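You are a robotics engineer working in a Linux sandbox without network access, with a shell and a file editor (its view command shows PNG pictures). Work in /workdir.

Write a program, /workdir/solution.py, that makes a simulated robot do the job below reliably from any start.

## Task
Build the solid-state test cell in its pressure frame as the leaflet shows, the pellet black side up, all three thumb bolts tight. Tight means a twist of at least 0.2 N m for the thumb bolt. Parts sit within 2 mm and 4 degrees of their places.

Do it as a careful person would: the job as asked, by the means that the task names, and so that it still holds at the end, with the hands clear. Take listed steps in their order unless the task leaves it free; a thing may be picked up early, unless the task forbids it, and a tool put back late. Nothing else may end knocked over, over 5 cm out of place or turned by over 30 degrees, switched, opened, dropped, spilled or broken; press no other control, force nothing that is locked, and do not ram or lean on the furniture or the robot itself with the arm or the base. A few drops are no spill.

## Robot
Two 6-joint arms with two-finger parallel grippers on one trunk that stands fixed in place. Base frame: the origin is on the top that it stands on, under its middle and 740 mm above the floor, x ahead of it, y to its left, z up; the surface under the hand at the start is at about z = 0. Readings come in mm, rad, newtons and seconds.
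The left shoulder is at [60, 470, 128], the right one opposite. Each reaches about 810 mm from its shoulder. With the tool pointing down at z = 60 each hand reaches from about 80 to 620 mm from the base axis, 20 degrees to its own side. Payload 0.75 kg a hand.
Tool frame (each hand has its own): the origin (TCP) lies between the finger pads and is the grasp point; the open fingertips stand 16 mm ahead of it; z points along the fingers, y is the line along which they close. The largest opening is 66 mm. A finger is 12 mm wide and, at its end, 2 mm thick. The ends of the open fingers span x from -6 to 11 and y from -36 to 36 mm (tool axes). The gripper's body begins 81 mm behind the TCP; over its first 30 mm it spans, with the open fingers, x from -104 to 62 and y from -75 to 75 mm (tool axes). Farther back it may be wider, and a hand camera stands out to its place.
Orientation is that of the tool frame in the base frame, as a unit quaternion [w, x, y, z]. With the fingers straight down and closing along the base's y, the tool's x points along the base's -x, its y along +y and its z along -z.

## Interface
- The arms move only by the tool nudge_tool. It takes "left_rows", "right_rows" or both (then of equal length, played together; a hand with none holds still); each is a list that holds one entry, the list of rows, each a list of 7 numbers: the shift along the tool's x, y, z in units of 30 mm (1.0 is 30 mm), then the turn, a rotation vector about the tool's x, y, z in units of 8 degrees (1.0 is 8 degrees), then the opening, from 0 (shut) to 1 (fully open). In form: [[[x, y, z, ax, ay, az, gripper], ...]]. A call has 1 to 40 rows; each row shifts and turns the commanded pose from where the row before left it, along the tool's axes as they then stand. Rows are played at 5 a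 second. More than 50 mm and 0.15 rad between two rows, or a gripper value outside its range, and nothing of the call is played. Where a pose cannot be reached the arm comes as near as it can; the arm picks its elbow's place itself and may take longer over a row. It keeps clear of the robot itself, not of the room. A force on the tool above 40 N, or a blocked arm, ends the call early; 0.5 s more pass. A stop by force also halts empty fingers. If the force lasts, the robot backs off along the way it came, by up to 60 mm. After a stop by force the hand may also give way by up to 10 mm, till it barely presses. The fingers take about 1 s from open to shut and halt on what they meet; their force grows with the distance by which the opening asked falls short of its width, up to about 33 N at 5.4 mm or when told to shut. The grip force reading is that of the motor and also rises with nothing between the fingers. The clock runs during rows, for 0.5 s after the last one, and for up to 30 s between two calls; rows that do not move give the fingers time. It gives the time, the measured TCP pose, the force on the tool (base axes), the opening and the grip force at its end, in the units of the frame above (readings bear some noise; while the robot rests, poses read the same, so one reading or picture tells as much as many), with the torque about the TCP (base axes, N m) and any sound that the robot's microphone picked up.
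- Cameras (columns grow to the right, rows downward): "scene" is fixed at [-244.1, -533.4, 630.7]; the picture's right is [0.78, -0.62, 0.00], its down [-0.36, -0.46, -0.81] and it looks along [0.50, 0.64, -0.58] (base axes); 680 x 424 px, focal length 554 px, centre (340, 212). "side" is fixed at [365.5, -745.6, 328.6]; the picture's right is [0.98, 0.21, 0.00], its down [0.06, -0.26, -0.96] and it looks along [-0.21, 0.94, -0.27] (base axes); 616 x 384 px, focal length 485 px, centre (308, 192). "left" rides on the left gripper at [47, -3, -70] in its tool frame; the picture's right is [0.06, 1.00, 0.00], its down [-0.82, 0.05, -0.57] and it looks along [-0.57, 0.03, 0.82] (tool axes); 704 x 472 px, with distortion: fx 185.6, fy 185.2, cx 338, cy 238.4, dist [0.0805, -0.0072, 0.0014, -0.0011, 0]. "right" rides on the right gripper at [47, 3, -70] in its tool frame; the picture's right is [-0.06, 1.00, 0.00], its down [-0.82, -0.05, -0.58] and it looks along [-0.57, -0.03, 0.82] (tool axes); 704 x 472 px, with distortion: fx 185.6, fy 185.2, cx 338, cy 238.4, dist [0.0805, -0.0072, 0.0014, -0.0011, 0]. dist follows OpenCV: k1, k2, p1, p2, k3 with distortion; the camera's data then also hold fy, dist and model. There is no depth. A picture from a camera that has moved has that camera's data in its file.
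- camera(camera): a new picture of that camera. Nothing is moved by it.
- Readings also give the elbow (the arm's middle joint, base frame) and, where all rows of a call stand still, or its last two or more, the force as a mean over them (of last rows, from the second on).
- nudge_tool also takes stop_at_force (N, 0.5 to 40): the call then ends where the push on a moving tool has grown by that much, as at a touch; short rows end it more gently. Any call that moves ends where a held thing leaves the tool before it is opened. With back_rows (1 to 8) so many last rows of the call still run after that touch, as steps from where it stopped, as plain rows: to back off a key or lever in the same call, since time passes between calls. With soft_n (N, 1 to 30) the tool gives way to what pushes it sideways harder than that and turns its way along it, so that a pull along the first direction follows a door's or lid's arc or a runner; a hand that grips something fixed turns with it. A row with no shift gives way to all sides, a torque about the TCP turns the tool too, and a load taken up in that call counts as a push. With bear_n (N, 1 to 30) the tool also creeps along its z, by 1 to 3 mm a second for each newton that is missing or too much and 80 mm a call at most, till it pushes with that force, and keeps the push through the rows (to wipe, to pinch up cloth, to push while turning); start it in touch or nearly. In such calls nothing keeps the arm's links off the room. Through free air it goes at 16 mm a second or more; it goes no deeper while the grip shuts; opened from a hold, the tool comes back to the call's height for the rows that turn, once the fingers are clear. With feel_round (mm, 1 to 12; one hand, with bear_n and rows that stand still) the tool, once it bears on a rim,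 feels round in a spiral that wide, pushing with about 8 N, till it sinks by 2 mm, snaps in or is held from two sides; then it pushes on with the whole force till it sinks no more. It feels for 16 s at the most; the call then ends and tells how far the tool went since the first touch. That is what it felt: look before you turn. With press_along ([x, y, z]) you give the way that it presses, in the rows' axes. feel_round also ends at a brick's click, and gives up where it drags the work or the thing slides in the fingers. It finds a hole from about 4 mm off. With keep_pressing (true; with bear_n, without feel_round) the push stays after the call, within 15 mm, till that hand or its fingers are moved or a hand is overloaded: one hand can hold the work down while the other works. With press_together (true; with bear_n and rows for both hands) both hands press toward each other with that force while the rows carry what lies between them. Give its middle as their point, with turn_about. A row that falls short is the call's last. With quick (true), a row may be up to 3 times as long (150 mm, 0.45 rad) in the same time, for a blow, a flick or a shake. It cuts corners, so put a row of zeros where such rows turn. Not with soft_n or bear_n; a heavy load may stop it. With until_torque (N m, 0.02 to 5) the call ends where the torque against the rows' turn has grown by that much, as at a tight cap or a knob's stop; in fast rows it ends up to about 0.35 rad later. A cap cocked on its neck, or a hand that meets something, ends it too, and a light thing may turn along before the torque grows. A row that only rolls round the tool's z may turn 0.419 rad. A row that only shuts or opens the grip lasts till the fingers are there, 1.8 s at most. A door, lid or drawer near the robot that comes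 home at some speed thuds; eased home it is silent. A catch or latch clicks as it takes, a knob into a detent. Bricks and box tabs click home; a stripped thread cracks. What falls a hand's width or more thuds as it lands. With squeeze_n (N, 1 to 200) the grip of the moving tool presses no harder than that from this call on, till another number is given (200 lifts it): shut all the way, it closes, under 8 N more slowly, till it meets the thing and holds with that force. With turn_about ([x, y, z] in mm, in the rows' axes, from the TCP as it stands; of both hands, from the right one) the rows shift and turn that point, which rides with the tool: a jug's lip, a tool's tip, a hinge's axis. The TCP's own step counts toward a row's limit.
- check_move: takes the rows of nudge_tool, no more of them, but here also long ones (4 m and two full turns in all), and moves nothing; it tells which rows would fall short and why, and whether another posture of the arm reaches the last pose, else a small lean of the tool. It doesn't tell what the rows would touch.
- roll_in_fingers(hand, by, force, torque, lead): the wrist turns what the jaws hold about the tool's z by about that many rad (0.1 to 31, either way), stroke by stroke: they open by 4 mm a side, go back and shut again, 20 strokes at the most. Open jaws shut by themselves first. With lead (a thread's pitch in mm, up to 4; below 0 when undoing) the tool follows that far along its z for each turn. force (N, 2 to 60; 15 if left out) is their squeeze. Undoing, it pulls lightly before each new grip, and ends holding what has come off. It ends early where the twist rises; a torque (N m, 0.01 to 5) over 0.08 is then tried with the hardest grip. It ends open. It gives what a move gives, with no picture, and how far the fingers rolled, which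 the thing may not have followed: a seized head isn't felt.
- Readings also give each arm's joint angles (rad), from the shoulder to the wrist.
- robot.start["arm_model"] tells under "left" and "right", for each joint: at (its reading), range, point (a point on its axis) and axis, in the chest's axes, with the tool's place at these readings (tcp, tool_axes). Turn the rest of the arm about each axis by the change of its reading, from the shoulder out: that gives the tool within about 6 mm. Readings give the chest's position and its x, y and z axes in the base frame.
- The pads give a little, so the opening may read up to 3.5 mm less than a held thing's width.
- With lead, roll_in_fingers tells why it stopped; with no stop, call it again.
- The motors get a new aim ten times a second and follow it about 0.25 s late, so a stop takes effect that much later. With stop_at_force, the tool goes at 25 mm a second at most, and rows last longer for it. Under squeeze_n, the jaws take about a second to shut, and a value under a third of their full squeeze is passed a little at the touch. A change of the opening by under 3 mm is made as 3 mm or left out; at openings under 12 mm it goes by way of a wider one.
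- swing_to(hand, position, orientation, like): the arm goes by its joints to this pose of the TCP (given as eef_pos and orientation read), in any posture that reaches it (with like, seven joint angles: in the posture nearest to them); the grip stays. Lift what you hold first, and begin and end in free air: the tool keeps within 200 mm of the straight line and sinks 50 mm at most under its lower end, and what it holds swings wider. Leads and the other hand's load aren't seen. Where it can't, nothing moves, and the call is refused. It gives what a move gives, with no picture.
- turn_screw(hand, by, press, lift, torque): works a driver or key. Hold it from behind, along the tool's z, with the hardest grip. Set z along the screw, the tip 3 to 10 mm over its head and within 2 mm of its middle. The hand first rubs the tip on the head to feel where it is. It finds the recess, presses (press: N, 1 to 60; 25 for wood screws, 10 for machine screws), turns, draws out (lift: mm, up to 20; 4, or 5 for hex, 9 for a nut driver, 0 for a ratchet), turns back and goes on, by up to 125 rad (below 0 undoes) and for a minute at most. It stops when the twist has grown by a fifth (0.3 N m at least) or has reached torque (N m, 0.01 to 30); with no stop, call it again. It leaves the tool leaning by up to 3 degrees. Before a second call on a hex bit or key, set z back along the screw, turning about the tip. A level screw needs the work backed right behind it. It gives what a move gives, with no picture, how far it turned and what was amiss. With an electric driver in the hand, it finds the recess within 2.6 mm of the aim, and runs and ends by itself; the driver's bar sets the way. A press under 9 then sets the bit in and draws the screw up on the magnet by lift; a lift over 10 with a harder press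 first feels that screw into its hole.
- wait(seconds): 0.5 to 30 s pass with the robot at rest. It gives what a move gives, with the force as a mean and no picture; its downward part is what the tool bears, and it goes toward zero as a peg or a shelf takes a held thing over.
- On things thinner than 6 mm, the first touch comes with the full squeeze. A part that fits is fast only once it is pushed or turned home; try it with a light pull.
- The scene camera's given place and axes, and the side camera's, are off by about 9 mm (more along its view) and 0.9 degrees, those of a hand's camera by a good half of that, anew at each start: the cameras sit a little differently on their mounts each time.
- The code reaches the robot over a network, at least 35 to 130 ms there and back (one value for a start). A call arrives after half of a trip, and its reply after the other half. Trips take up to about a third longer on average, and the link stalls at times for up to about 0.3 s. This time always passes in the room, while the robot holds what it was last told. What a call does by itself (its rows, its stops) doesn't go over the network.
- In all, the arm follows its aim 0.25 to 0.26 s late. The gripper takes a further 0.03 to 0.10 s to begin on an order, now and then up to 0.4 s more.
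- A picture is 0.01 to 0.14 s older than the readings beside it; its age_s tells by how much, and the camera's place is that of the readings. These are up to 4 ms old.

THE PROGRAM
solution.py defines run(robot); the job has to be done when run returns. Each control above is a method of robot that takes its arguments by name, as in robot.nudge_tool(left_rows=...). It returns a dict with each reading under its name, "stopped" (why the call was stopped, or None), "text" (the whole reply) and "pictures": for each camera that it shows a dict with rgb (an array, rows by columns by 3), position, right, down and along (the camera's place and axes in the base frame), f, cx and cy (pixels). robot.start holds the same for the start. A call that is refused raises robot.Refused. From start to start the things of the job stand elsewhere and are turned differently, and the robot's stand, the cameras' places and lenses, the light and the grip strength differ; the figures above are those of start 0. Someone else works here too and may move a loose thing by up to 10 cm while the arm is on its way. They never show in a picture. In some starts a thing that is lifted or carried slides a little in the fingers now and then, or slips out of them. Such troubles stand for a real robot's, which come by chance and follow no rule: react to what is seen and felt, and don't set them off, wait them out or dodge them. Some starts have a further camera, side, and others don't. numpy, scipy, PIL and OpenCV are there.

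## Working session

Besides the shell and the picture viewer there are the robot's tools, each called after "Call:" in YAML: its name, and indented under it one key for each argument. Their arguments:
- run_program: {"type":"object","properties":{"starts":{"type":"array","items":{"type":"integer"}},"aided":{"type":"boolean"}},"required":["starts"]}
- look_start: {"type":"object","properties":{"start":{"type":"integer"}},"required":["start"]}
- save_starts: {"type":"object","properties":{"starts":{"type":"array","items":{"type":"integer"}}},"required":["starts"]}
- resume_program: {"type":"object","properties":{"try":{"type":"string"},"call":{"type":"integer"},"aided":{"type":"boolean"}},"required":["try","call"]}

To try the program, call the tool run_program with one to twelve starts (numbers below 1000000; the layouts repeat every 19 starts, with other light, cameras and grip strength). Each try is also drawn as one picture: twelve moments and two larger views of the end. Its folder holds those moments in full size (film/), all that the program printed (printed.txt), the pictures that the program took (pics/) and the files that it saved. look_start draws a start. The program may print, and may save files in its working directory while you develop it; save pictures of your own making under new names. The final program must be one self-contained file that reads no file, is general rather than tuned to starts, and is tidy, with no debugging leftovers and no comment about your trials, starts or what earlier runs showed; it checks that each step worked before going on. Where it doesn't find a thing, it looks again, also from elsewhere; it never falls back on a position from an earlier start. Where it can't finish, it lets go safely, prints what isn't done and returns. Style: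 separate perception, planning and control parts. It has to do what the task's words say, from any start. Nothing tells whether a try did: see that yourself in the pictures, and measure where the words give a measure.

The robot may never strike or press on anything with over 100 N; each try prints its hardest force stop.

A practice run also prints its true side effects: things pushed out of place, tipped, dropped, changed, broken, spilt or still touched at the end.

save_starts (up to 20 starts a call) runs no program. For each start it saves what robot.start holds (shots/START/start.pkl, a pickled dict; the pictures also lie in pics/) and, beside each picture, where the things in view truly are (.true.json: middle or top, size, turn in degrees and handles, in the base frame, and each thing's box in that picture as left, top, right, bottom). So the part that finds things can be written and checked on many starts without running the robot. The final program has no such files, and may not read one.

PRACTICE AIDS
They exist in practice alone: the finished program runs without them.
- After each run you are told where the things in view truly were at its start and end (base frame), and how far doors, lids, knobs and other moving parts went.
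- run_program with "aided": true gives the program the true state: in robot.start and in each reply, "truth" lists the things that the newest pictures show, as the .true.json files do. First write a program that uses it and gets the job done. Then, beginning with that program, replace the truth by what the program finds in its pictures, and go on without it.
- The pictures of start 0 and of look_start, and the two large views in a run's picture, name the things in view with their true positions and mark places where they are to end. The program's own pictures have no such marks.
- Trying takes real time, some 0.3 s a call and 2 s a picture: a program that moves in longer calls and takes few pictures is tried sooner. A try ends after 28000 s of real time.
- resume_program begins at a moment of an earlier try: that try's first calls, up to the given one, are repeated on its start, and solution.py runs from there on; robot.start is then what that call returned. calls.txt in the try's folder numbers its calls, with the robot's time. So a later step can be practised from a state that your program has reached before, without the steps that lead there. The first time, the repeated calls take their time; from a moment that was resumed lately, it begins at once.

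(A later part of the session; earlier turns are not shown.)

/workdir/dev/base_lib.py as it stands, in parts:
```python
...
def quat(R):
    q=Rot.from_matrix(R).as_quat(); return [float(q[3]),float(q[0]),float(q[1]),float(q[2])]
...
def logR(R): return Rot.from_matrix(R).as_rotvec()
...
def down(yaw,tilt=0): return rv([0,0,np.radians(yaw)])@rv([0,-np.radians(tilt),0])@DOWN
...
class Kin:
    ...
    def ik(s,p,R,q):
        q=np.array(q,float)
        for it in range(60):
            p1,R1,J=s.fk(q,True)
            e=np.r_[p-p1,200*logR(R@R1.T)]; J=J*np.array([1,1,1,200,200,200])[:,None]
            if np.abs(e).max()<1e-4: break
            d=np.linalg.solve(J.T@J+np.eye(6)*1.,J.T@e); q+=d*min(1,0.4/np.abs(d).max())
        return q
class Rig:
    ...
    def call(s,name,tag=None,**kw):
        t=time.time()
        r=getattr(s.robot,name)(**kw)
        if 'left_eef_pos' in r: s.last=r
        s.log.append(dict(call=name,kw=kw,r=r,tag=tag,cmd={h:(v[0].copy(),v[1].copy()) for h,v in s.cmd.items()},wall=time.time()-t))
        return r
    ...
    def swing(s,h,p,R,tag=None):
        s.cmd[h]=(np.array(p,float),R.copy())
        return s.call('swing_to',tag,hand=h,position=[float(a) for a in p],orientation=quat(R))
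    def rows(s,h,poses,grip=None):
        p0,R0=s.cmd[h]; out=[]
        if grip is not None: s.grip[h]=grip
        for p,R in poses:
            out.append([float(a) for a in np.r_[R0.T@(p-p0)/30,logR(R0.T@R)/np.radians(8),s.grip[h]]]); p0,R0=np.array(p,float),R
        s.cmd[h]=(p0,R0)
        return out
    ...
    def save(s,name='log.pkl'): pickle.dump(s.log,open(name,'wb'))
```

```bash
cd /workdir; cat >> dev/base_lib.py <<'EOF'
SH={'left':np.array([60,470.]),'right':np.array([60,-470.])}
def nat(h,p): d=np.array(p[:2])-SH[h]; return np.degrees(np.arctan2(d[1],d[0]))
class Rig2(Rig):
    """poses as (x,y,z,roll against the arm's plane,tilt)"""
    def __init__(s,robot): super().__init__(robot); s.st={}
    def R(s,h,v): return down(nat(h,v)+v[3],v[4])
    def jump(s,h,v):
        v=np.array(v,float); s.st[h]=v; return s.swing(h,v[:3],s.R(h,v))
    def go(s,h,*vs,step=45,hold=1,grip=None,tag=None,**kw):
        poses=[]
        for v in vs:
            v=np.array(v,float); v0=s.st[h]
            ang=abs(v[3]-v0[3])+abs(v[4]-v0[4])+abs(nat(h,v)-nat(h,v0))
            n=int(max(1,np.ceil(np.linalg.norm(v[:3]-v0[:3])/step),np.ceil(ang/7)))
            for k in range(1,n+1):
                w=v0+(v-v0)*k/n; poses.append((w[:3],s.R(h,w)))
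            s.st[h]=v
        poses+=[poses[-1]]*hold
        for k in range(0,len(poses),40):
            r=s.call('nudge_tool',tag,**{h+'_rows':[s.rows(h,poses[k:k+40],grip)]},**kw)
            if 'out of reach' in r['text'] or r['stopped']:
                print('SHORT',r['stopped'],r['text'][-400:]); s.jump(h,s.st[h]); break
        return r
EOF
cat > dev/e3.py <<'EOF'
def run(robot):
    g=Rig2(robot)
    T={}
    for t in robot.start['truth']: T.setdefault(t['name'],[]).append(np.array(t['centre']))
    tall=np.array(T['spacer sleeve']+T['thumb bolt'])[:,:2]
    park={'left':[250,420,280,0,0],'right':[250,-420,280,0,0]}
    for h in park: g.jump(h,park[h])
    jobs={'left':[],'right':[]}
    for name,z in (('pressure frame base',70),('white insulator cup',50),('steel piston',70),('cell body',70),('brass piston',55),('cell pellet',58),('seal ring',58),
                   ('steel jacket',55),('pressure plate',60),('black insulator cap',50),('spacer sleeve',150),('thumb bolt',155)):
        if name not in T: continue
        c=T[name][0]
        jobs['left' if c[1]>-10 else 'right'].append((name,c,z))
    for h in jobs:
        for name,c,z in jobs[h]:
            if c[0]>400 or np.linalg.norm(c[:2])<150: continue
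            if np.linalg.norm(tall-c[:2],axis=1).min()<170 and z<100: z=100
            for k,(roll,back,tilt) in enumerate(((-50,0,0),(10,25,25),(60,-25,0))):
                yaw=np.radians(nat(h,c)+roll); p=c[:2]-back*np.array([np.cos(yaw),np.sin(yaw)])
                v=np.r_[p,z+(10 if tilt else 0),roll,tilt]
                if k==0:
                    s=g.st[h].copy(); s[2]=max(s[2],170); w=v.copy(); w[2]=170
                    g.go(h,s,w,v)
                else: g.go(h,v)
                g.call('camera',name,camera=h)
        s=g.st[h].copy(); s[2]=200
        g.go(h,s,park[h])
    g.save()
EOF
cat dev/base_lib.py dev/e3.py > solution.py; python3 -c "
import cv2,numpy as np
for s in range(19):
    o=[]
    for h in ('left','right'):
        im=cv2.imread(f'shots/{s}/pics/000_{h}.png'); g=cv2.cvtColor(im,cv2.COLOR_BGR2GRAY).astype(np.float32)
        gx=np.hypot(cv2.Sobel(g,-1,1,0),cv2.Sobel(g,-1,0,1))/8
        o.append((round(float(np.percentile(gx,99.7))),round(float(np.median(np.abs(cv2.Laplacian(g,-1)[:200]))),1),np.median(im[:200].reshape(-1,3),0)[::-1].astype(int).tolist()))
    print(s,o)
"
```

```text
0 [(94, 2.0, [132, 149, 123]), (57, 4.0, [141, 150, 125])]
1 [(36, 5.0, [115, 117, 94]), (75, 2.0, [122, 132, 108])]
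2 [(53, 2.0, [109, 119, 94]), (65, 2.0, [136, 145, 113])]
3 [(78, 5.0, [129, 143, 124]), (64, 3.0, [143, 154, 137])]
4 [(68, 5.0, [129, 143, 117]), (65, 2.0, [113, 152, 146])]
5 [(68, 2.0, [133, 144, 112]), (85, 5.0, [139, 153, 126])]
6 [(70, 4.0, [151, 168, 136]), (71, 3.0, [144, 161, 134])]
7 [(60, 2.0, [141, 147, 118]), (78, 2.0, [190, 197, 162])]
8 [(74, 4.0, [116, 121, 96]), (82, 4.0, [121, 128, 102])]
9 [(49, 4.0, [134, 141, 112]), (63, 2.0, [149, 163, 138])]
10 [(93, 5.0, [135, 153, 130]), (76, 2.0, [135, 151, 127])]
11 [(79, 3.0, [100, 111, 92]), (48, 4.0, [151, 146, 132])]
12 [(57, 3.0, [128, 145, 120]), (65, 2.0, [132, 146, 123])]
13 [(61, 2.0, [143, 159, 136]), (72, 2.0, [166, 173, 146])]
14 [(72, 2.0, [101, 112, 93]), (86, 3.0, [133, 146, 119])]
15 [(54, 3.0, [121, 137, 108]), (69, 3.0, [141, 157, 129])]
16 [(81, 3.0, [104, 113, 92]), (60, 2.0, [122, 134, 110])]
17 [(75, 2.0, [134, 163, 138]), (82, 4.0, [122, 132, 107])]
18 [(69, 2.0, [124, 133, 108]), (52, 3.0, [116, 125, 99])]
```

Call:
run_program:
  starts: [0,6,8]
  aided: true

```text
start 0: the program crashed; ended at 3 s after 3 calls; force stops 0; side effects: none; picture: runs/006_start0/film.png
truly, at the start (base frame, mm): pressure frame base middle [244.0, 105.0, 11.0], turned 1.0 degrees; white insulator cup middle [195.0, 322.0, 7.0], turned -180.0 degrees; steel piston middle [198.0, 261.0, 19.0], turned 146.0 degrees; seal ring middle [324.0, 256.0, 24.0], turned -91.0 degrees; cell body middle [-5.0, 295.0, 19.0], turned 170.0 degrees; steel jacket middle [136.0, -28.0, 12.0], turned 67.0 degrees; cell pellet middle [325.0, 300.0, 25.0], turned -91.0 degrees; seal ring middle [323.0, 210.0, 24.0], turned -91.0 degrees; brass piston middle [318.0, 545.0, 12.0], turned -144.0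 degrees; black insulator cap middle [391.0, -222.0, 7.0], turned -67.0 degrees; pressure plate middle [111.0, -152.0, 14.0], turned -51.0 degrees; spacer sleeve middle [252.0, -25.0, 54.0], turned -87.0 degrees; spacer sleeve middle [255.0, -77.0, 54.0], turned -87.0 degrees; spacer sleeve middle [258.0, -129.0, 54.0], turned -87.0 degrees; thumb bolt middle [299.0, -23.0, 63.0], turned -87.0 degrees; thumb bolt middle [304.0, -76.0, 63.0], turned -87.0 degrees
truly, at the end (base frame, mm): pressure frame base middle [244.0, 105.0, 11.0], turned 1.0 degrees; white insulator cup middle [195.0, 322.0, 7.0], turned -180.0 degrees; steel piston middle [198.0, 261.0, 19.0], turned 146.0 degrees; seal ring middle [324.0, 256.0, 24.0], turned -91.0 degrees; cell body middle [-5.0, 295.0, 19.0], turned 170.0 degrees; steel jacket middle [136.0, -28.0, 12.0], turned 67.0 degrees; cell pellet middle [325.0, 300.0, 25.0], turned -91.0 degrees; seal ring middle [323.0, 210.0, 24.0], turned -91.0 degrees; brass piston middle [318.0, 545.0, 12.0], turned -144.0 degrees; black insulator cap middle [391.0, -222.0, 7.0], turned -67.0 degrees; pressure plate middle [111.0, -152.0, 14.0], turned -51.0 degrees; spacer sleeve middle [252.0, -25.0, 54.0], turned -87.0 degrees; spacer sleeve middle [255.0, -77.0, 54.0], turned -87.0 degrees; spacer sleeve middle [258.0, -129.0, 54.0], turned -87.0 degrees; thumb bolt middle [299.0, -23.0, 63.0], turned -87.0 degrees; thumb bolt middle [304.0, -76.0, 63.0], turned -87.0 degrees
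Traceback (most recent call last):
  File "solution.py", line 111, in run
    g.go(h,s,w,v)
    ~~~~^^^^^^^^^
  File "solution.py", line 85, in go
    r=s.call('nudge_tool',tag,**{h+'_rows':[s.rows(h,poses[k:k+40],grip)]},**kw)
  File "solution.py", line 43, in call
    r=getattr(s.robot,name)(**kw)
Refused: row 2 steps farther than a row can; nothing moved

start 6: the program crashed; ended at 19 s after 10 calls; force stops 0; side effects: none; picture: runs/006_start6/film.png
truly, at the start (base frame, mm): pressure frame base middle [234.0, -20.0, 11.0], turned -87.0 degrees; white insulator cup middle [220.0, 207.0, 7.0], turned 11.0 degrees; steel piston middle [85.0, 259.0, 19.0], turned -145.0 degrees; seal ring middle [376.0, 165.0, 24.0], turned -99.0 degrees; cell body middle [85.0, 99.0, 19.0], turned 150.0 degrees; steel jacket middle [302.0, 305.0, 12.0], turned 92.0 degrees; cell pellet middle [383.0, 208.0, 25.0], turned -99.0 degrees; seal ring middle [369.0, 119.0, 24.0], turned -99.0 degrees; brass piston middle [169.0, 357.0, 12.0], turned 152.0 degrees; black insulator cap middle [497.0, -279.0, 7.0], turned -156.0 degrees; pressure plate middle [44.0, -202.0, 14.0], turned 51.0 degrees; spacer sleeve middle [313.0, -157.0, 54.0], turned -110.0 degrees; spacer sleeve middle [296.0, -206.0, 54.0], turned -110.0 degrees; spacer sleeve middle [278.0, -255.0, 54.0], turned -110.0 degrees; thumb bolt middle [357.0, -174.0, 63.0], turned -110.0 degrees; thumb bolt middle [341.0, -224.0, 63.0], turned -110.0 degrees
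truly, at the end (base frame, mm): pressure frame base middle [234.0, -20.0, 11.0], turned -87.0 degrees; white insulator cup middle [220.0, 207.0, 7.0], turned 11.0 degrees; steel piston middle [85.0, 259.0, 19.0], turned -145.0 degrees; seal ring middle [376.0, 165.0, 24.0], turned -99.0 degrees; cell body middle [85.0, 99.0, 19.0], turned 150.0 degrees; steel jacket middle [302.0, 305.0, 12.0], turned 92.0 degrees; cell pellet middle [383.0, 208.0, 25.0], turned -99.0 degrees; seal ring middle [369.0, 119.0, 24.0], turned -99.0 degrees; brass piston middle [169.0, 357.0, 12.0], turned 152.0 degrees; black insulator cap middle [497.0, -279.0, 7.0], turned -156.0 degrees; pressure plate middle [44.0, -202.0, 14.0], turned 51.0 degrees; spacer sleeve middle [313.0, -157.0, 54.0], turned -110.0 degrees; spacer sleeve middle [296.0, -206.0, 54.0], turned -110.0 degrees; spacer sleeve middle [278.0, -255.0, 54.0], turned -110.0 degrees; thumb bolt middle [357.0, -174.0, 63.0], turned -110.0 degrees; thumb bolt middle [341.0, -224.0, 63.0], turned -110.0 degrees
SHORT None 008, -0.127, 0.992, 0.0]
right_force: [0.8, 0.5, -0.5]
right_moment: [0.01, -0.05, -0.03]
right_opening: 66.1
right_finger_force: 0.1
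right_joint angles: [0.257, -0.508, 0.0, 1.888, 0.002, 1.778, 0.002]
right_elbow: [-30.8, -494.0, 419.0]
left joints allow a turn about the tool's z of: [0.0, -3.491]
chest position: [-0.2, -0.1, 128.2]
chest axes: [[1.0, 0.0, 0.0], [0.0, 1.0, 0.0], [0.0, 0.0, 1.0]]
Traceback (most recent call last):
  File "solution.py", line 111, in run
    g.go(h,s,w,v)
    ~~~~^^^^^^^^^
  File "solution.py", line 87, in go
    print('SHORT',r['stopped'],r['text'][-400:]); s.jump(h,s.st[h]); break
                                                  ~~~~~~^^^^^^^^^^^
  File "solution.py", line 73, in jump
    v=np.array(v,float); s.st[h]=v; return s.swing(h,v[:3],s.R(h,v))
                                           ~~~~~~~^^^^^^^^^^^^^^^^^^
  File "solution.py", line 51, in swing
    return s.call('swing_to',tag,hand=h,position=[float(a) for a in p],orientation=quat(R))
           ~~~~~~^^^^^^^^^^^^^^^^^^^^^^^^^^^^^^^^^^^^^^^^^^^^^^^^^^^^^^^^^^^^^^^^^^^^^^^^^^
  File "solution.py", line 43, in call
    r=getattr(s.robot,name)(**kw)
Refused: it found no way there; nothing moved

start 8: the program crashed; ended at 4 s after 3 calls; force stops 0; side effects: none; picture: runs/006_start8/film.png
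truly, at the start (base frame, mm): pressure frame base middle [146.0, 86.0, 11.0], turned -75.0 degrees; white insulator cup middle [160.0, 229.0, 7.0], turned 72.0 degrees; steel piston middle [10.0, 266.0, 19.0], turned -155.0 degrees; seal ring middle [307.0, 248.0, 24.0], turned -100.0 degrees; cell body middle [347.0, 135.0, 19.0], turned -3.0 degrees; steel jacket middle [187.0, -59.0, 12.0], turned 45.0 degrees; cell pellet middle [314.0, 291.0, 25.0], turned -100.0 degrees; seal ring middle [299.0, 202.0, 24.0], turned -100.0 degrees; brass piston middle [217.0, 360.0, 12.0], turned -55.0 degrees; black insulator cap middle [248.0, -319.0, 7.0], turned -162.0 degrees; pressure plate middle [134.0, -254.0, 14.0], turned 46.0 degrees; spacer sleeve middle [315.0, -76.0, 54.0], turned -90.0 degrees; spacer sleeve middle [315.0, -128.0, 54.0], turned -90.0 degrees; spacer sleeve middle [315.0, -180.0, 54.0], turned -90.0 degrees; thumb bolt middle [361.0, -77.0, 63.0], turned -90.0 degrees; thumb bolt middle [363.0, -129.0, 63.0], turned -90.0 degrees
truly, at the end (base frame, mm): pressure frame base middle [146.0, 86.0, 11.0], turned -75.0 degrees; white insulator cup middle [160.0, 229.0, 7.0], turned 72.0 degrees; steel piston middle [10.0, 266.0, 19.0], turned -155.0 degrees; seal ring middle [307.0, 248.0, 24.0], turned -100.0 degrees; cell body middle [347.0, 135.0, 19.0], turned -3.0 degrees; steel jacket middle [187.0, -59.0, 12.0], turned 45.0 degrees; cell pellet middle [314.0, 291.0, 25.0], turned -100.0 degrees; seal ring middle [299.0, 202.0, 24.0], turned -100.0 degrees; brass piston middle [217.0, 360.0, 12.0], turned -55.0 degrees; black insulator cap middle [248.0, -319.0, 7.0], turned -162.0 degrees; pressure plate middle [134.0, -254.0, 14.0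], turned 46.0 degrees; spacer sleeve middle [315.0, -76.0, 54.0], turned -90.0 degrees; spacer sleeve middle [315.0, -128.0, 54.0], turned -90.0 degrees; spacer sleeve middle [315.0, -180.0, 54.0], turned -90.0 degrees; thumb bolt middle [361.0, -77.0, 63.0], turned -90.0 degrees; thumb bolt middle [363.0, -129.0, 63.0], turned -90.0 degrees
Traceback (most recent call last):
  File "solution.py", line 111, in run
    g.go(h,s,w,v)
    ~~~~^^^^^^^^^
  File "solution.py", line 85, in go
    r=s.call('nudge_tool',tag,**{h+'_rows':[s.rows(h,poses[k:k+40],grip)]},**kw)
  File "solution.py", line 43, in call
    r=getattr(s.robot,name)(**kw)
Refused: row 2 steps farther than a row can; nothing moved
```

```bash
cd /workdir; python3 - <<'EOF'
s=open('dev/base_lib.py').read()
s=s.replace("""        return s.call('swing_to',tag,hand=h,position=[float(a) for a in p],orientation=quat(R))""",
"""        q=s.kin[h].ik(np.array(p,float),R,[np.radians(nat(h,p))*(1 if h=='right' else -1),0,1.5,0,1.5,0])
        return s.call('swing_to',tag,hand=h,position=[float(a) for a in p],orientation=quat(R),like=[float(a) for a in np.insert(q,2,0)])""")
s=s.replace("n=int(max(1,np.ceil(np.linalg.norm(v[:3]-v0[:3])/step),np.ceil(ang/7)))",
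"""n=int(max(1,np.ceil(np.linalg.norm(v[:3]-v0[:3])/step)))
            while max(np.linalg.norm(logR(s.R(h,v0+(v-v0)*k/n).T@s.R(h,v0+(v-v0)*(k+1)/n))) for k in range(n))>0.14: n+=1""")
s+='''
def guarded(body):
    def run(robot):
        g=Rig2(robot)
        try: body(robot,g)
        finally: g.save()
    return run
'''
open('dev/base_lib.py','w').write(s)
s=open('dev/e3.py').read()
s=s.replace("def run(robot):\n    g=Rig2(robot)\n","@guarded\ndef run(robot,g):\n").replace("    g.save()\n","")
open('dev/e3.py','w').write(s)
EOF
cat dev/base_lib.py dev/e3.py > solution.py
```

```text
(no output)
```

Call:
run_program:
  starts: [0,6,8]
  aided: true

```text
start 0: the program crashed; ended at 37 s after 22 calls; force stops 0; side effects: none; picture: runs/007_start0/film.png
truly, at the start (base frame, mm): pressure frame base middle [244.0, 105.0, 11.0], turned 1.0 degrees; white insulator cup middle [195.0, 322.0, 7.0], turned -180.0 degrees; steel piston middle [198.0, 261.0, 19.0], turned 146.0 degrees; seal ring middle [324.0, 256.0, 24.0], turned -91.0 degrees; cell body middle [-5.0, 295.0, 19.0], turned 170.0 degrees; steel jacket middle [136.0, -28.0, 12.0], turned 67.0 degrees; cell pellet middle [325.0, 300.0, 25.0], turned -91.0 degrees; seal ring middle [323.0, 210.0, 24.0], turned -91.0 degrees; brass piston middle [318.0, 545.0, 12.0], turned -144.0 degrees; black insulator cap middle [391.0, -222.0, 7.0], turned -67.0 degrees; pressure plate middle [111.0, -152.0, 14.0], turned -51.0 degrees; spacer sleeve middle [252.0, -25.0, 54.0], turned -87.0 degrees; spacer sleeve middle [255.0, -77.0, 54.0], turned -87.0 degrees; spacer sleeve middle [258.0, -129.0, 54.0], turned -87.0 degrees; thumb bolt middle [299.0, -23.0, 63.0], turned -87.0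 degrees; thumb bolt middle [304.0, -76.0, 63.0], turned -87.0 degrees
truly, at the end (base frame, mm): pressure frame base middle [244.0, 105.0, 11.0], turned 1.0 degrees; white insulator cup middle [195.0, 322.0, 7.0], turned -180.0 degrees; steel piston middle [157.0, 230.0, 19.0], turned 149.0 degrees; seal ring middle [324.0, 256.0, 24.0], turned -91.0 degrees; cell body middle [-5.0, 295.0, 19.0], turned 170.0 degrees; steel jacket middle [136.0, -28.0, 12.0], turned 67.0 degrees; cell pellet middle [325.0, 300.0, 25.0], turned -91.0 degrees; seal ring middle [323.0, 210.0, 24.0], turned -91.0 degrees; brass piston middle [318.0, 545.0, 12.0], turned -144.0 degrees; black insulator cap middle [391.0, -222.0, 7.0], turned -67.0 degrees; pressure plate middle [111.0, -152.0, 14.0], turned -51.0 degrees; spacer sleeve middle [252.0, -25.0, 54.0], turned -87.0 degrees; spacer sleeve middle [255.0, -77.0, 54.0], turned -87.0 degrees; spacer sleeve middle [258.0, -129.0, 54.0], turned -87.0 degrees; thumb bolt middle [299.0, -23.0, 63.0], turned -87.0 degrees; thumb bolt middle [304.0, -76.0, 63.0], turned -87.0 degrees
SHORT None 0.007, -0.129, 0.992, -0.004]
right_force: [0.2, 0.2, 0.7]
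right_moment: [0.0, 0.03, 0.01]
right_opening: 66.1
right_finger_force: 0.1
right_joint angles: [0.265, -0.511, 0.0, 1.89, -0.005, 1.78, 0.005]
right_elbow: [-32.0, -495.1, 418.9]
left joints allow a turn about the tool's z of: [2.967, -2.967]
chest position: [0.0, 0.1, 128.0]
chest axes: [[1.0, 0.0, 0.0], [0.0, 1.0, 0.0], [0.0, 0.0, 1.0]]
Traceback (most recent call last):
  File "solution.py", line 95, in run
    try: body(robot,g)
         ~~~~^^^^^^^^^
  File "solution.py", line 120, in run
    g.go(h,s,w,v)
    ~~~~^^^^^^^^^
  File "solution.py", line 89, in go
    print('SHORT',r['stopped'],r['text'][-400:]); s.jump(h,s.st[h]); break
                                                  ~~~~~~^^^^^^^^^^^
  File "solution.py", line 74, in jump
    v=np.array(v,float); s.st[h]=v; return s.swing(h,v[:3],s.R(h,v))
                                           ~~~~~~~^^^^^^^^^^^^^^^^^^
  File "solution.py", line 52, in swing
    return s.call('swing_to',tag,hand=h,position=[float(a) for a in p],orientation=quat(R),like=[float(a) for a in np.insert(q,2,0)])
           ~~~~~~^^^^^^^^^^^^^^^^^^^^^^^^^^^^^^^^^^^^^^^^^^^^^^^^^^^^^^^^^^^^^^^^^^^^^^^^^^^^^^^^^^^^^^^^^^^^^^^^^^^^^^^^^^^^^^^^^^^^
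  File "solution.py", line 43, in call
    r=getattr(s.robot,name)(**kw)
Refused: it found no way there; nothing moved

start 6: the program crashed; ended at 18 s after 10 calls; force stops 0; side effects: none; picture: runs/007_start6/film.png
truly, at the start (base frame, mm): pressure frame base middle [234.0, -20.0, 11.0], turned -87.0 degrees; white insulator cup middle [220.0, 207.0, 7.0], turned 11.0 degrees; steel piston middle [85.0, 259.0, 19.0], turned -145.0 degrees; seal ring middle [376.0, 165.0, 24.0], turned -99.0 degrees; cell body middle [85.0, 99.0, 19.0], turned 150.0 degrees; steel jacket middle [302.0, 305.0, 12.0], turned 92.0 degrees; cell pellet middle [383.0, 208.0, 25.0], turned -99.0 degrees; seal ring middle [369.0, 119.0, 24.0], turned -99.0 degrees; brass piston middle [169.0, 357.0, 12.0], turned 152.0 degrees; black insulator cap middle [497.0, -279.0, 7.0], turned -156.0 degrees; pressure plate middle [44.0, -202.0, 14.0], turned 51.0 degrees; spacer sleeve middle [313.0, -157.0, 54.0], turned -110.0 degrees; spacer sleeve middle [296.0, -206.0, 54.0], turned -110.0 degrees; spacer sleeve middle [278.0, -255.0, 54.0], turned -110.0 degrees; thumb bolt middle [357.0, -174.0, 63.0], turned -110.0 degrees; thumb bolt middle [341.0, -224.0, 63.0], turned -110.0 degrees
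truly, at the end (base frame, mm): pressure frame base middle [234.0, -20.0, 11.0], turned -87.0 degrees; white insulator cup middle [220.0, 207.0, 7.0], turned 11.0 degrees; steel piston middle [85.0, 259.0, 19.0], turned -145.0 degrees; seal ring middle [376.0, 165.0, 24.0], turned -99.0 degrees; cell body middle [85.0, 99.0, 19.0], turned 150.0 degrees; steel jacket middle [302.0, 305.0, 12.0], turned 92.0 degrees; cell pellet middle [383.0, 208.0, 25.0], turned -99.0 degrees; seal ring middle [369.0, 119.0, 24.0], turned -99.0 degrees; brass piston middle [169.0, 357.0, 12.0], turned 152.0 degrees; black insulator cap middle [497.0, -279.0, 7.0], turned -156.0 degrees; pressure plate middle [44.0, -202.0, 14.0], turned 51.0 degrees; spacer sleeve middle [313.0, -157.0, 54.0], turned -110.0 degrees; spacer sleeve middle [296.0, -206.0, 54.0], turned -110.0 degrees; spacer sleeve middle [278.0, -255.0, 54.0], turned -110.0 degrees; thumb bolt middle [357.0, -174.0, 63.0], turned -110.0 degrees; thumb bolt middle [341.0, -224.0, 63.0], turned -110.0 degrees
SHORT None -0.125, 0.992, -0.001]
right_force: [0.8, 0.5, -0.5]
right_moment: [0.01, -0.04, -0.03]
right_opening: 66.1
right_finger_force: 0.1
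right_joint angles: [0.258, -0.508, 0.0, 1.888, 0.002, 1.778, 0.005]
right_elbow: [-31.0, -494.1, 419.1]
left joints allow a turn about the tool's z of: [2.443, -3.491]
chest position: [-0.2, -0.1, 128.2]
chest axes: [[1.0, 0.0, 0.0], [0.0, 1.0, 0.0], [0.0, 0.0, 1.0]]
Traceback (most recent call last):
  File "solution.py", line 95, in run
    try: body(robot,g)
         ~~~~^^^^^^^^^
  File "solution.py", line 120, in run
    g.go(h,s,w,v)
    ~~~~^^^^^^^^^
  File "solution.py", line 89, in go
    print('SHORT',r['stopped'],r['text'][-400:]); s.jump(h,s.st[h]); break
                                                  ~~~~~~^^^^^^^^^^^
  File "solution.py", line 74, in jump
    v=np.array(v,float); s.st[h]=v; return s.swing(h,v[:3],s.R(h,v))
                                           ~~~~~~~^^^^^^^^^^^^^^^^^^
  File "solution.py", line 52, in swing
    return s.call('swing_to',tag,hand=h,position=[float(a) for a in p],orientation=quat(R),like=[float(a) for a in np.insert(q,2,0)])
           ~~~~~~^^^^^^^^^^^^^^^^^^^^^^^^^^^^^^^^^^^^^^^^^^^^^^^^^^^^^^^^^^^^^^^^^^^^^^^^^^^^^^^^^^^^^^^^^^^^^^^^^^^^^^^^^^^^^^^^^^^^
  File "solution.py", line 43, in call
    r=getattr(s.robot,name)(**kw)
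Refused: it found no way there; nothing moved

start 8: the program crashed; ended at 8 s after 4 calls; force stops 0; side effects: none; picture: runs/007_start8/film.png
truly, at the start (base frame, mm): pressure frame base middle [146.0, 86.0, 11.0], turned -75.0 degrees; white insulator cup middle [160.0, 229.0, 7.0], turned 72.0 degrees; steel piston middle [10.0, 266.0, 19.0], turned -155.0 degrees; seal ring middle [307.0, 248.0, 24.0], turned -100.0 degrees; cell body middle [347.0, 135.0, 19.0], turned -3.0 degrees; steel jacket middle [187.0, -59.0, 12.0], turned 45.0 degrees; cell pellet middle [314.0, 291.0, 25.0], turned -100.0 degrees; seal ring middle [299.0, 202.0, 24.0], turned -100.0 degrees; brass piston middle [217.0, 360.0, 12.0], turned -55.0 degrees; black insulator cap middle [248.0, -319.0, 7.0], turned -162.0 degrees; pressure plate middle [134.0, -254.0, 14.0], turned 46.0 degrees; spacer sleeve middle [315.0, -76.0, 54.0], turned -90.0 degrees; spacer sleeve middle [315.0, -128.0, 54.0], turned -90.0 degrees; spacer sleeve middle [315.0, -180.0, 54.0], turned -90.0 degrees; thumb bolt middle [361.0, -77.0, 63.0], turned -90.0 degrees; thumb bolt middle [363.0, -129.0, 63.0], turned -90.0 degrees
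truly, at the end (base frame, mm): pressure frame base middle [146.0, 86.0, 11.0], turned -75.0 degrees; white insulator cup middle [160.0, 229.0, 7.0], turned 72.0 degrees; steel piston middle [10.0, 266.0, 19.0], turned -155.0 degrees; seal ring middle [307.0, 248.0, 24.0], turned -100.0 degrees; cell body middle [347.0, 135.0, 19.0], turned -3.0 degrees; steel jacket middle [187.0, -59.0, 12.0], turned 45.0 degrees; cell pellet middle [314.0, 291.0, 25.0], turned -100.0 degrees; seal ring middle [299.0, 202.0, 24.0], turned -100.0 degrees; brass piston middle [217.0, 360.0, 12.0], turned -55.0 degrees; black insulator cap middle [248.0, -319.0, 7.0], turned -162.0 degrees; pressure plate middle [134.0, -254.0, 14.0], turned 46.0 degrees; spacer sleeve middle [315.0, -76.0, 54.0], turned -90.0 degrees; spacer sleeve middle [315.0, -128.0, 54.0], turned -90.0 degrees; spacer sleeve middle [315.0, -180.0, 54.0], turned -90.0 degrees; thumb bolt middle [361.0, -77.0, 63.0], turned -90.0 degrees; thumb bolt middle [363.0, -129.0, 63.0], turned -90.0 degrees
SHORT None 06, -0.127, 0.992, 0.0]
right_force: [0.4, 0.7, 0.7]
right_moment: [-0.02, -0.03, -0.03]
right_opening: 65.9
right_finger_force: 0.0
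right_joint angles: [0.257, -0.508, 0.0, 1.887, 0.002, 1.777, 0.002]
right_elbow: [-31.1, -494.0, 419.2]
left joints allow a turn about the tool's z of: [2.094, -3.84]
chest position: [-0.1, -0.0, 128.0]
chest axes: [[1.0, 0.0, 0.0], [0.0, 1.0, 0.0], [0.0, 0.0, 1.0]]
Traceback (most recent call last):
  File "solution.py", line 95, in run
    try: body(robot,g)
         ~~~~^^^^^^^^^
  File "solution.py", line 120, in run
    g.go(h,s,w,v)
    ~~~~^^^^^^^^^
  File "solution.py", line 89, in go
    print('SHORT',r['stopped'],r['text'][-400:]); s.jump(h,s.st[h]); break
                                                  ~~~~~~^^^^^^^^^^^
  File "solution.py", line 74, in jump
    v=np.array(v,float); s.st[h]=v; return s.swing(h,v[:3],s.R(h,v))
                                           ~~~~~~~^^^^^^^^^^^^^^^^^^
  File "solution.py", line 52, in swing
    return s.call('swing_to',tag,hand=h,position=[float(a) for a in p],orientation=quat(R),like=[float(a) for a in np.insert(q,2,0)])
           ~~~~~~^^^^^^^^^^^^^^^^^^^^^^^^^^^^^^^^^^^^^^^^^^^^^^^^^^^^^^^^^^^^^^^^^^^^^^^^^^^^^^^^^^^^^^^^^^^^^^^^^^^^^^^^^^^^^^^^^^^^
  File "solution.py", line 43, in call
    r=getattr(s.robot,name)(**kw)
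Refused: it found no way there; nothing moved
```

```bash
cd /workdir; cat > dev/an3.py <<'EOF'
import sys; sys.path.insert(0,'dev')
from base_lib import *
for s in (0,6,8):
  L=pickle.load(open(f'runs/007_start{s}/log.pkl','rb'))
  std=('time_s','left_','right_','chest','taken','left joints','right joints')
  for i,e in enumerate(L[-3:]):
    r=e['r']
    if 'left_eef_pos' not in r or 'left' not in e.get('cmd',{}): continue
    print(s,e['call'],r['time_s'],e['cmd']['left'][0].round(),r['left_eef_pos'],r['left_joint angles'],r['stopped'],[l for l in r['text'].split('\n') if not l.startswith(std)])
EOF
python3 dev/an3.py; ls -la --time-style=full-iso runs/007*/log.pkl runs/007*/solution.py runs/007*/film.png
```

```text
0 nudge_tool 32.7 [223. 262.  70.] [218.6, 266.1, 66.0] [0.909, -0.152, 0.0, 2.318, 0.002, 0.995, 1.04] None []
0 nudge_tool 36.6 [ -5. 295.  70.] [106.5, 278.7, 168.3] [1.332, -0.518, 0.0, 2.257, 0.0, 1.414, 0.059] None ["left hand out of reach, approached as far as the arm can: row 16 (row 16: the arm would meet the robot's body; short by 10.0 mm and 0.14 rad)"]
6 nudge_tool 12.9 [245. 208.  50.] [240.4, 211.5, 44.4] [0.967, 0.063, 0.0, 2.15, -0.007, 0.946, 1.045] None []
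6 nudge_tool 17.6 [ 85. 259.  70.] [113.0, 250.0, 166.0] [1.335, -0.41, 0.0, 2.185, 0.0, 1.381, -0.534] None ["left hand out of reach, approached as far as the arm can: row 20 (row 20: the arm would meet the robot's body; short by 9.0 mm and 0.14 rad)"]
8 swing_to 1.6 [250. 420. 280.] [251.2, 418.7, 277.2] [0.264, -0.506, 0.0, 1.883, -0.002, 1.778, 0.007] None []
8 swing_to 3.3 [250. 420. 280.] [250.7, 418.7, 276.8] [0.264, -0.508, 0.0, 1.887, 0.0, 1.778, 0.005] None []
8 nudge_tool 8.0 [146.  86.  70.] [150.4, 96.9, 164.4] [1.333, 0.115, 0.0, 1.639, 0.0, 1.41, -0.852] None ["left hand out of reach, approached as far as the arm can: row 20 (row 20: the arm would meet the robot's body; short by 7.0 mm and 0.035 rad)"]
-rw-r--r-- 1 agent agent  1387263 1970-01-01 00:00:00.000000000 +0000 runs/007_start0/film.png
-rw-r--r-- 1 agent agent 12641814 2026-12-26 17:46:32.629856660 +0000 runs/007_start0/log.pkl
-rw-r--r-- 1 agent agent     6244 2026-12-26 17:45:28.118794181 +0000 runs/007_start0/solution.py
-rw-r--r-- 1 agent agent  1150506 1970-01-01 00:00:00.000000000 +0000 runs/007_start6/film.png
-rw-r--r-- 1 agent agent  6607954 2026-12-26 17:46:00.317855479 +0000 runs/007_start6/log.pkl
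-rw-r--r-- 1 agent agent     6244 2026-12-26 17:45:29.357322287 +0000 runs/007_start6/solution.py
-rw-r--r-- 1 agent agent  1132490 1970-01-01 00:00:00.000000000 +0000 runs/007_start8/film.png
-rw-r--r-- 1 agent agent  3591171 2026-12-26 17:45:44.803349847 +0000 runs/007_start8/log.pkl
-rw-r--r-- 1 agent agent     6244 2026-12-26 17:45:31.585099295 +0000 runs/007_start8/solution.py
```

View /workdir/runs/007_start0/film.png

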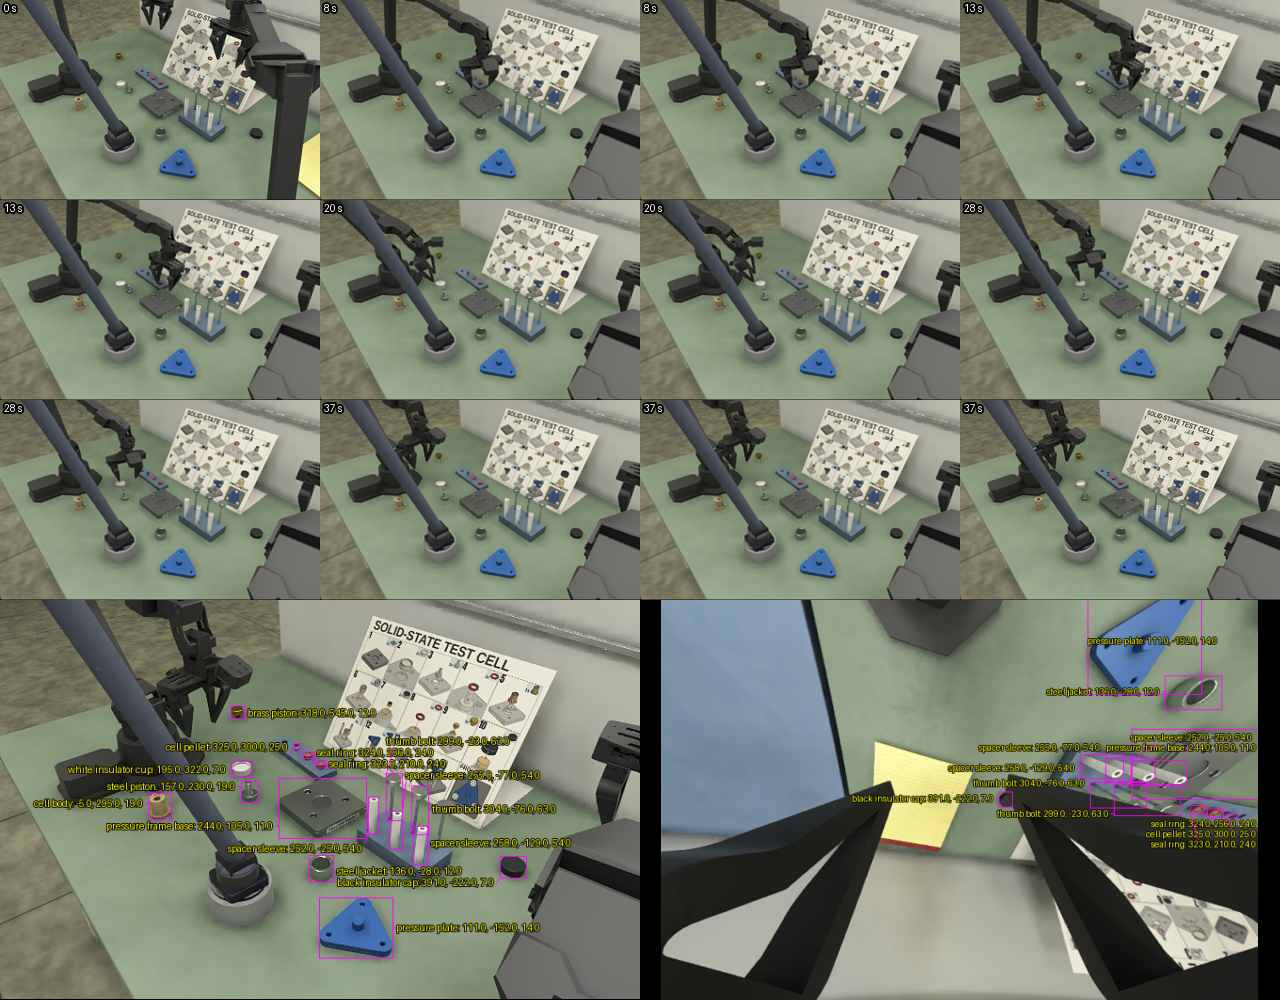

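```bash
cd /workdir; cat > dev/e4.py <<'EOF'
@guarded
def run(robot,g):
    park={'left':[250,420,280,0,0],'right':[250,-420,280,0,0]}
    for h in park: g.jump(h,park[h])
    for h,sg in (('left',-1),('right',1)):
      for rad,z in ((200,20),(300,20),(300,170),(400,60)):
        for a in (70,76,80,90,100,115,130,-76,-90):
            p=np.r_[SH[h]+rad*np.array([np.cos(np.radians(a)),sg*np.sin(np.radians(a))]),z]
            R=down(sg*a)
            p0,R0=g.cmd[h]
            row=[float(x) for x in np.r_[R0.T@(p-p0)/30,logR(R0.T@R)/np.radians(8),1]]
            try:
                r=robot.check_move(**{h+'_rows':[[row]]}); t=r['text']
            except robot.Refused as e: t='REF '+str(e)
            print(h,rad,z,a,p.round(),t[:330].replace('\n',' | '))
    print(r.keys())
EOF
cat dev/base_lib.py dev/e4.py > solution.py
```

```text
(no output)
```

Call:
run_program:
  starts: [4]

```text
start 4: the program ran to its end; ended at 11 s after 74 calls; force stops 0; side effects: none; picture: runs/008_start4/film.png
truly, at the start (base frame, mm): pressure frame base middle [210.0, -86.0, 11.0], turned 147.0 degrees; white insulator cup middle [186.0, 81.0, 7.0], turned -14.0 degrees; steel piston middle [192.0, 316.0, 19.0], turned -7.0 degrees; seal ring middle [273.0, 89.0, 24.0], turned -91.0 degrees; cell body middle [-49.0, 221.0, 19.0], turned 150.0 degrees; steel jacket middle [74.0, 168.0, 12.0], turned -168.0 degrees; cell pellet middle [274.0, 133.0, 25.0], turned -91.0 degrees; seal ring middle [272.0, 43.0, 24.0], turned -91.0 degrees; brass piston middle [159.0, 165.0, 12.0], turned -6.0 degrees; black insulator cap middle [410.0, -360.0, 7.0], turned 177.0 degrees; pressure plate middle [-74.0, -165.0, 14.0], turned -109.0 degrees; spacer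 sleeve middle [232.0, -226.0, 54.0], turned -99.0 degrees; spacer sleeve middle [224.0, -278.0, 54.0], turned -99.0 degrees; spacer sleeve middle [215.0, -329.0, 54.0], turned -99.0 degrees; thumb bolt middle [278.0, -234.0, 63.0], turned -99.0 degrees; thumb bolt middle [271.0, -287.0, 63.0], turned -99.0 degrees
truly, at the end (base frame, mm): pressure frame base middle [210.0, -86.0, 11.0], turned 147.0 degrees; white insulator cup middle [186.0, 81.0, 7.0], turned -14.0 degrees; steel piston middle [192.0, 316.0, 19.0], turned -7.0 degrees; seal ring middle [273.0, 89.0, 24.0], turned -91.0 degrees; cell body middle [-49.0, 221.0, 19.0], turned 150.0 degrees; steel jacket middle [74.0, 168.0, 12.0], turned -168.0 degrees; cell pellet middle [274.0, 133.0, 25.0], turned -91.0 degrees; seal ring middle [272.0, 43.0, 24.0], turned -91.0 degrees; brass piston middle [159.0, 165.0, 12.0], turned -6.0 degrees; black insulator cap middle [410.0, -360.0, 7.0], turned 177.0 degrees; pressure plate middle [-74.0, -165.0, 14.0], turned -109.0 degrees; spacer sleeve middle [232.0, -226.0, 54.0], turned -99.0 degrees; spacer sleeve middle [224.0, -278.0, 54.0], turned -99.0 degrees; spacer sleeve middle [215.0, -329.0, 54.0], turned -99.0 degrees; thumb bolt middle [278.0, -234.0, 63.0], turned -99.0 degrees; thumb bolt middle [271.0, -287.0, 63.0], turned -99.0 degrees
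t pose from here)
right 300 170 130 [-133. -240.  170.] right hand would fall short: row 1 (row 1: the arm would meet the robot's body; short by 255.0 mm and 1.169 rad; no clear posture reaches the last pose from here)
right 300 170 -76 [ 133. -761.  170.] right hand would fall short: row 1 (row 1: the arm would meet the robot's body; short by 85.0 mm and 0.349 rad; no clear posture reaches the last pose from here; it does with the tool turned by [-0.122, 0.506, 0.0] rad about the base axes)
right 300 170 -90 [  60. -770.  170.] right hand would fall short: row 1 (row 1: the arm would meet the robot's body; short by 163.0 mm and 0.716 rad; no clear posture reaches the last pose from here)
right 400 60 70 [197. -94.  60.] every row is in reach
right 400 60 76 [157. -82.  60.] every row is in reach
right 400 60 80 [129. -76.  60.] right hand would fall short: row 1 (row 1: the arm would meet the robot's body; short by 48.0 mm and 0.122 rad; no clear posture reaches the last pose from here; it does with the tool turned by [-0.157, 0.209, 0.0] rad about the base axes)
right 400 60 90 [ 60. -70.  60.] right hand would fall short: row 1 (row 1: the arm would meet the robot's body; short by 157.0 mm and 0.471 rad; no clear posture reaches the last pose from here; it does with the tool turned by [0.0, 0.524, 0.0] rad about the base axes)
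right 400 60 100 [ -9. -76.  60.] right hand would fall short: row 1 (row 1: the arm would meet the robot's body; short by 233.0 mm and 0.716 rad; no clear posture reaches the last pose from here)
right 400 60 115 [-109. -107.   60.] right hand would fall short: row 1 (row 1: the arm would meet the robot's body; short by 310.0 mm and 1.03 rad; no clear posture reaches the last pose from here)
right 400 60 130 [-197. -164.   60.] right hand would fall short: row 1 (row 1: the arm would meet the robot's body; short by 365.0 mm and 1.309 rad; no clear posture reaches the last pose from here)
right 400 60 -76 [ 157. -858.   60.] right hand would fall short: row 1 (row 1: the arm would meet the robot's body; short by 138.0 mm and 0.436 rad; no clear posture reaches the last pose from here; it does with the tool turned by [-0.122, 0.506, 0.0] rad about the base axes)
right 400 60 -90 [  60. -870.   60.] right hand would fall short: row 1 (row 1: the arm would meet the robot's body; short by 247.0 mm and 0.838 rad; no clear posture reaches the last pose from here)
dict_keys(['stopped', 'text', 'right hand would fall short', 'pictures'])
```

```bash
cd /workdir; d=$(ls -d runs/*/ | tail -1); head -36 $d/printed.txt | cut -c1-330
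```

```text
left 200 20 70 [128. 282.  20.] every row is in reach
left 200 20 76 [108. 276.  20.] every row is in reach
left 200 20 80 [ 95. 273.  20.] left hand would fall short: row 1 (row 1: the arm would meet the robot's body; short by 21.0 mm and 0.07 rad; no clear posture reaches the last pose from here; it does with the tool turned by [-0.052, 0.262, 0.0] rad about the base axes)
left 200 20 90 [ 60. 270.  20.] left hand would fall short: row 1 (row 1: the arm would meet the robot's body; short by 75.0 mm and 0.262 rad; no clear posture reaches the last pose from here; it does with the tool turned by [0.0, 0.262, 0.0] rad about the base axes)
left 200 20 100 [ 25. 273.  20.] left hand would fall short: row 1 (row 1: the arm would meet the robot's body; short by 117.0 mm and 0.471 rad; no clear posture reaches the last pose from here; it does with the tool turned by [0.087, 0.524, 0.0] rad about the base axes)
left 200 20 115 [-25. 289.  20.] left hand would fall short: row 1 (row 1: the arm would meet the robot's body; short by 167.0 mm and 0.716 rad; no clear posture reaches the last pose from here)
left 200 20 130 [-69. 317.  20.] left hand would fall short: row 1 (row 1: the arm would meet the robot's body; short by 203.0 mm and 0.96 rad; no clear posture reaches the last pose from here)
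left 200 20 -76 [108. 664.  20.] left hand would fall short: row 1 (row 1: the arm would meet the robot's body; short by 61.0 mm and 0.244 rad; no clear posture reaches the last pose from here; it does with the tool turned by [0.07, 0.262, 0.0] rad about the base axes)
left 200 20 -90 [ 60. 670.  20.] left hand would fall short: row 1 (row 1: the arm would meet the robot's body; short by 123.0 mm and 0.541 rad; no clear posture reaches the last pose from here; it does with the tool turned by [0.0, 0.524, 0.0] rad about the base axes)
left 300 20 70 [163. 188.  20.] every row is in reach
left 300 20 76 [133. 179.  20.] every row is in reach
left 300 20 80 [112. 175.  20.] left hand would fall short: row 1 (row 1: the arm would meet the robot's body; short by 34.0 mm and 0.105 rad; no clear posture reaches the last pose from here; it does with the tool turned by [-0.052, 0.262, 0.0] rad about the base axes)
left 300 20 90 [ 60. 170.  20.] left hand would fall short: row 1 (row 1: the arm would meet the robot's body; short by 116.0 mm and 0.384 rad; no clear posture reaches the last pose from here; it does with the tool turned by [0.0, 0.524, 0.0] rad about the base axes)
left 300 20 100 [  8. 175.  20.] left hand would fall short: row 1 (row 1: the arm would meet the robot's body; short by 175.0 mm and 0.611 rad; no clear posture reaches the last pose from here)
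left 300 20 115 [-67. 198.  20.] left hand would fall short: row 1 (row 1: the arm would meet the robot's body; short by 242.0 mm and 0.908 rad; no clear posture reaches the last pose from here)
left 300 20 130 [-133.  240.   20.] left hand would fall short: row 1 (row 1: the arm would meet the robot's body; short by 290.0 mm and 1.169 rad; no clear posture reaches the last pose from here)
left 300 20 -76 [133. 761.  20.] left hand would fall short: row 1 (row 1: the arm would meet the robot's body; short by 97.0 mm and 0.332 rad; no clear posture reaches the last pose from here; it does with the tool turned by [-0.262, 0.454, 0.0] rad about the base axes)
left 300 20 -90 [ 60. 770.  20.] left hand would fall short: row 1 (row 1: the arm would meet the robot's body; short by 186.0 mm and 0.716 rad; no clear posture reaches the last pose from here)
left 300 170 70 [163. 188. 170.] every row is in reach
left 300 170 76 [133. 179. 170.] every row is in reach
left 300 170 80 [112. 175. 170.] left hand would fall short: row 1 (row 1: the arm would meet the robot's body; short by 27.0 mm and 0.105 rad; no clear posture reaches the last pose from here; it does with the tool turned by [-0.052, 0.262, 0.0] rad about the base axes)
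left 300 170 90 [ 60. 170. 170.] left hand would fall short: row 1 (row 1: the arm would meet the robot's body; short by 94.0 mm and 0.384 rad; no clear posture reaches the last pose from here; it does with the tool turned by [0.0, 0.524, 0.0] rad about the base axes)
left 300 170 100 [  8. 175. 170.] left hand would fall short: row 1 (row 1: the arm would meet the robot's body; short by 148.0 mm and 0.611 rad; no clear posture reaches the last pose from here)
left 300 170 115 [-67. 198. 170.] left hand would fall short: row 1 (row 1: the arm would meet the robot's body; short by 208.0 mm and 0.908 rad; no clear posture reaches the last pose from here)
left 300 170 130 [-133.  240.  170.] left hand would fall short: row 1 (row 1: the arm would meet the robot's body; short by 255.0 mm and 1.169 rad; no clear posture reaches the last pose from here)
left 300 170 -76 [133. 761. 170.] left hand would fall short: row 1 (row 1: the arm would meet the robot's body; short by 83.0 mm and 0.332 rad; no clear posture reaches the last pose from here; it does with the tool turned by [-0.262, 0.454, 0.0] rad about the base axes)
left 300 170 -90 [ 60. 770. 170.] left hand would fall short: row 1 (row 1: the arm would meet the robot's body; short by 161.0 mm and 0.716 rad; no clear posture reaches the last pose from here)
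left 400 60 70 [197.  94.  60.] every row is in reach
left 400 60 76 [157.  82.  60.] every row is in reach
left 400 60 80 [129.  76.  60.] left hand would fall short: row 1 (row 1: the arm would meet the robot's body; short by 50.0 mm and 0.14 rad; no clear posture reaches the last pose from here; it does with the tool turned by [-0.052, 0.262, 0.0] rad about the base axes)
left 400 60 90 [60. 70. 60.] left hand would fall short: row 1 (row 1: the arm would meet the robot's body; short by 156.0 mm and 0.454 rad; no clear posture reaches the last pose from here; it does with the tool turned by [0.0, 0.524, 0.0] rad about the base axes)
left 400 60 100 [-9. 76. 60.] left hand would fall short: row 1 (row 1: the arm would meet the robot's body; short by 231.0 mm and 0.716 rad; no clear posture reaches the last pose from here)
left 400 60 115 [-109.  107.   60.] left hand would fall short: row 1 (row 1: the arm would meet the robot's body; short by 309.0 mm and 1.03 rad; no clear posture reaches the last pose from here)
left 400 60 130 [-197.  164.   60.] left hand would fall short: row 1 (row 1: the arm would meet the robot's body; short by 364.0 mm and 1.309 rad; no clear posture reaches the last pose from here)
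left 400 60 -76 [157. 858.  60.] left hand would fall short: row 1 (row 1: the arm would meet the robot's body; short by 136.0 mm and 0.419 rad; no clear posture reaches the last pose from here; it does with the tool turned by [0.122, 0.506, 0.0] rad about the base axes)
left 400 60 -90 [ 60. 870.  60.] left hand would fall short: row 1 (row 1: the arm would meet the robot's body; short by 246.0 mm and 0.838 rad; no clear posture reaches the last pose from here)
```

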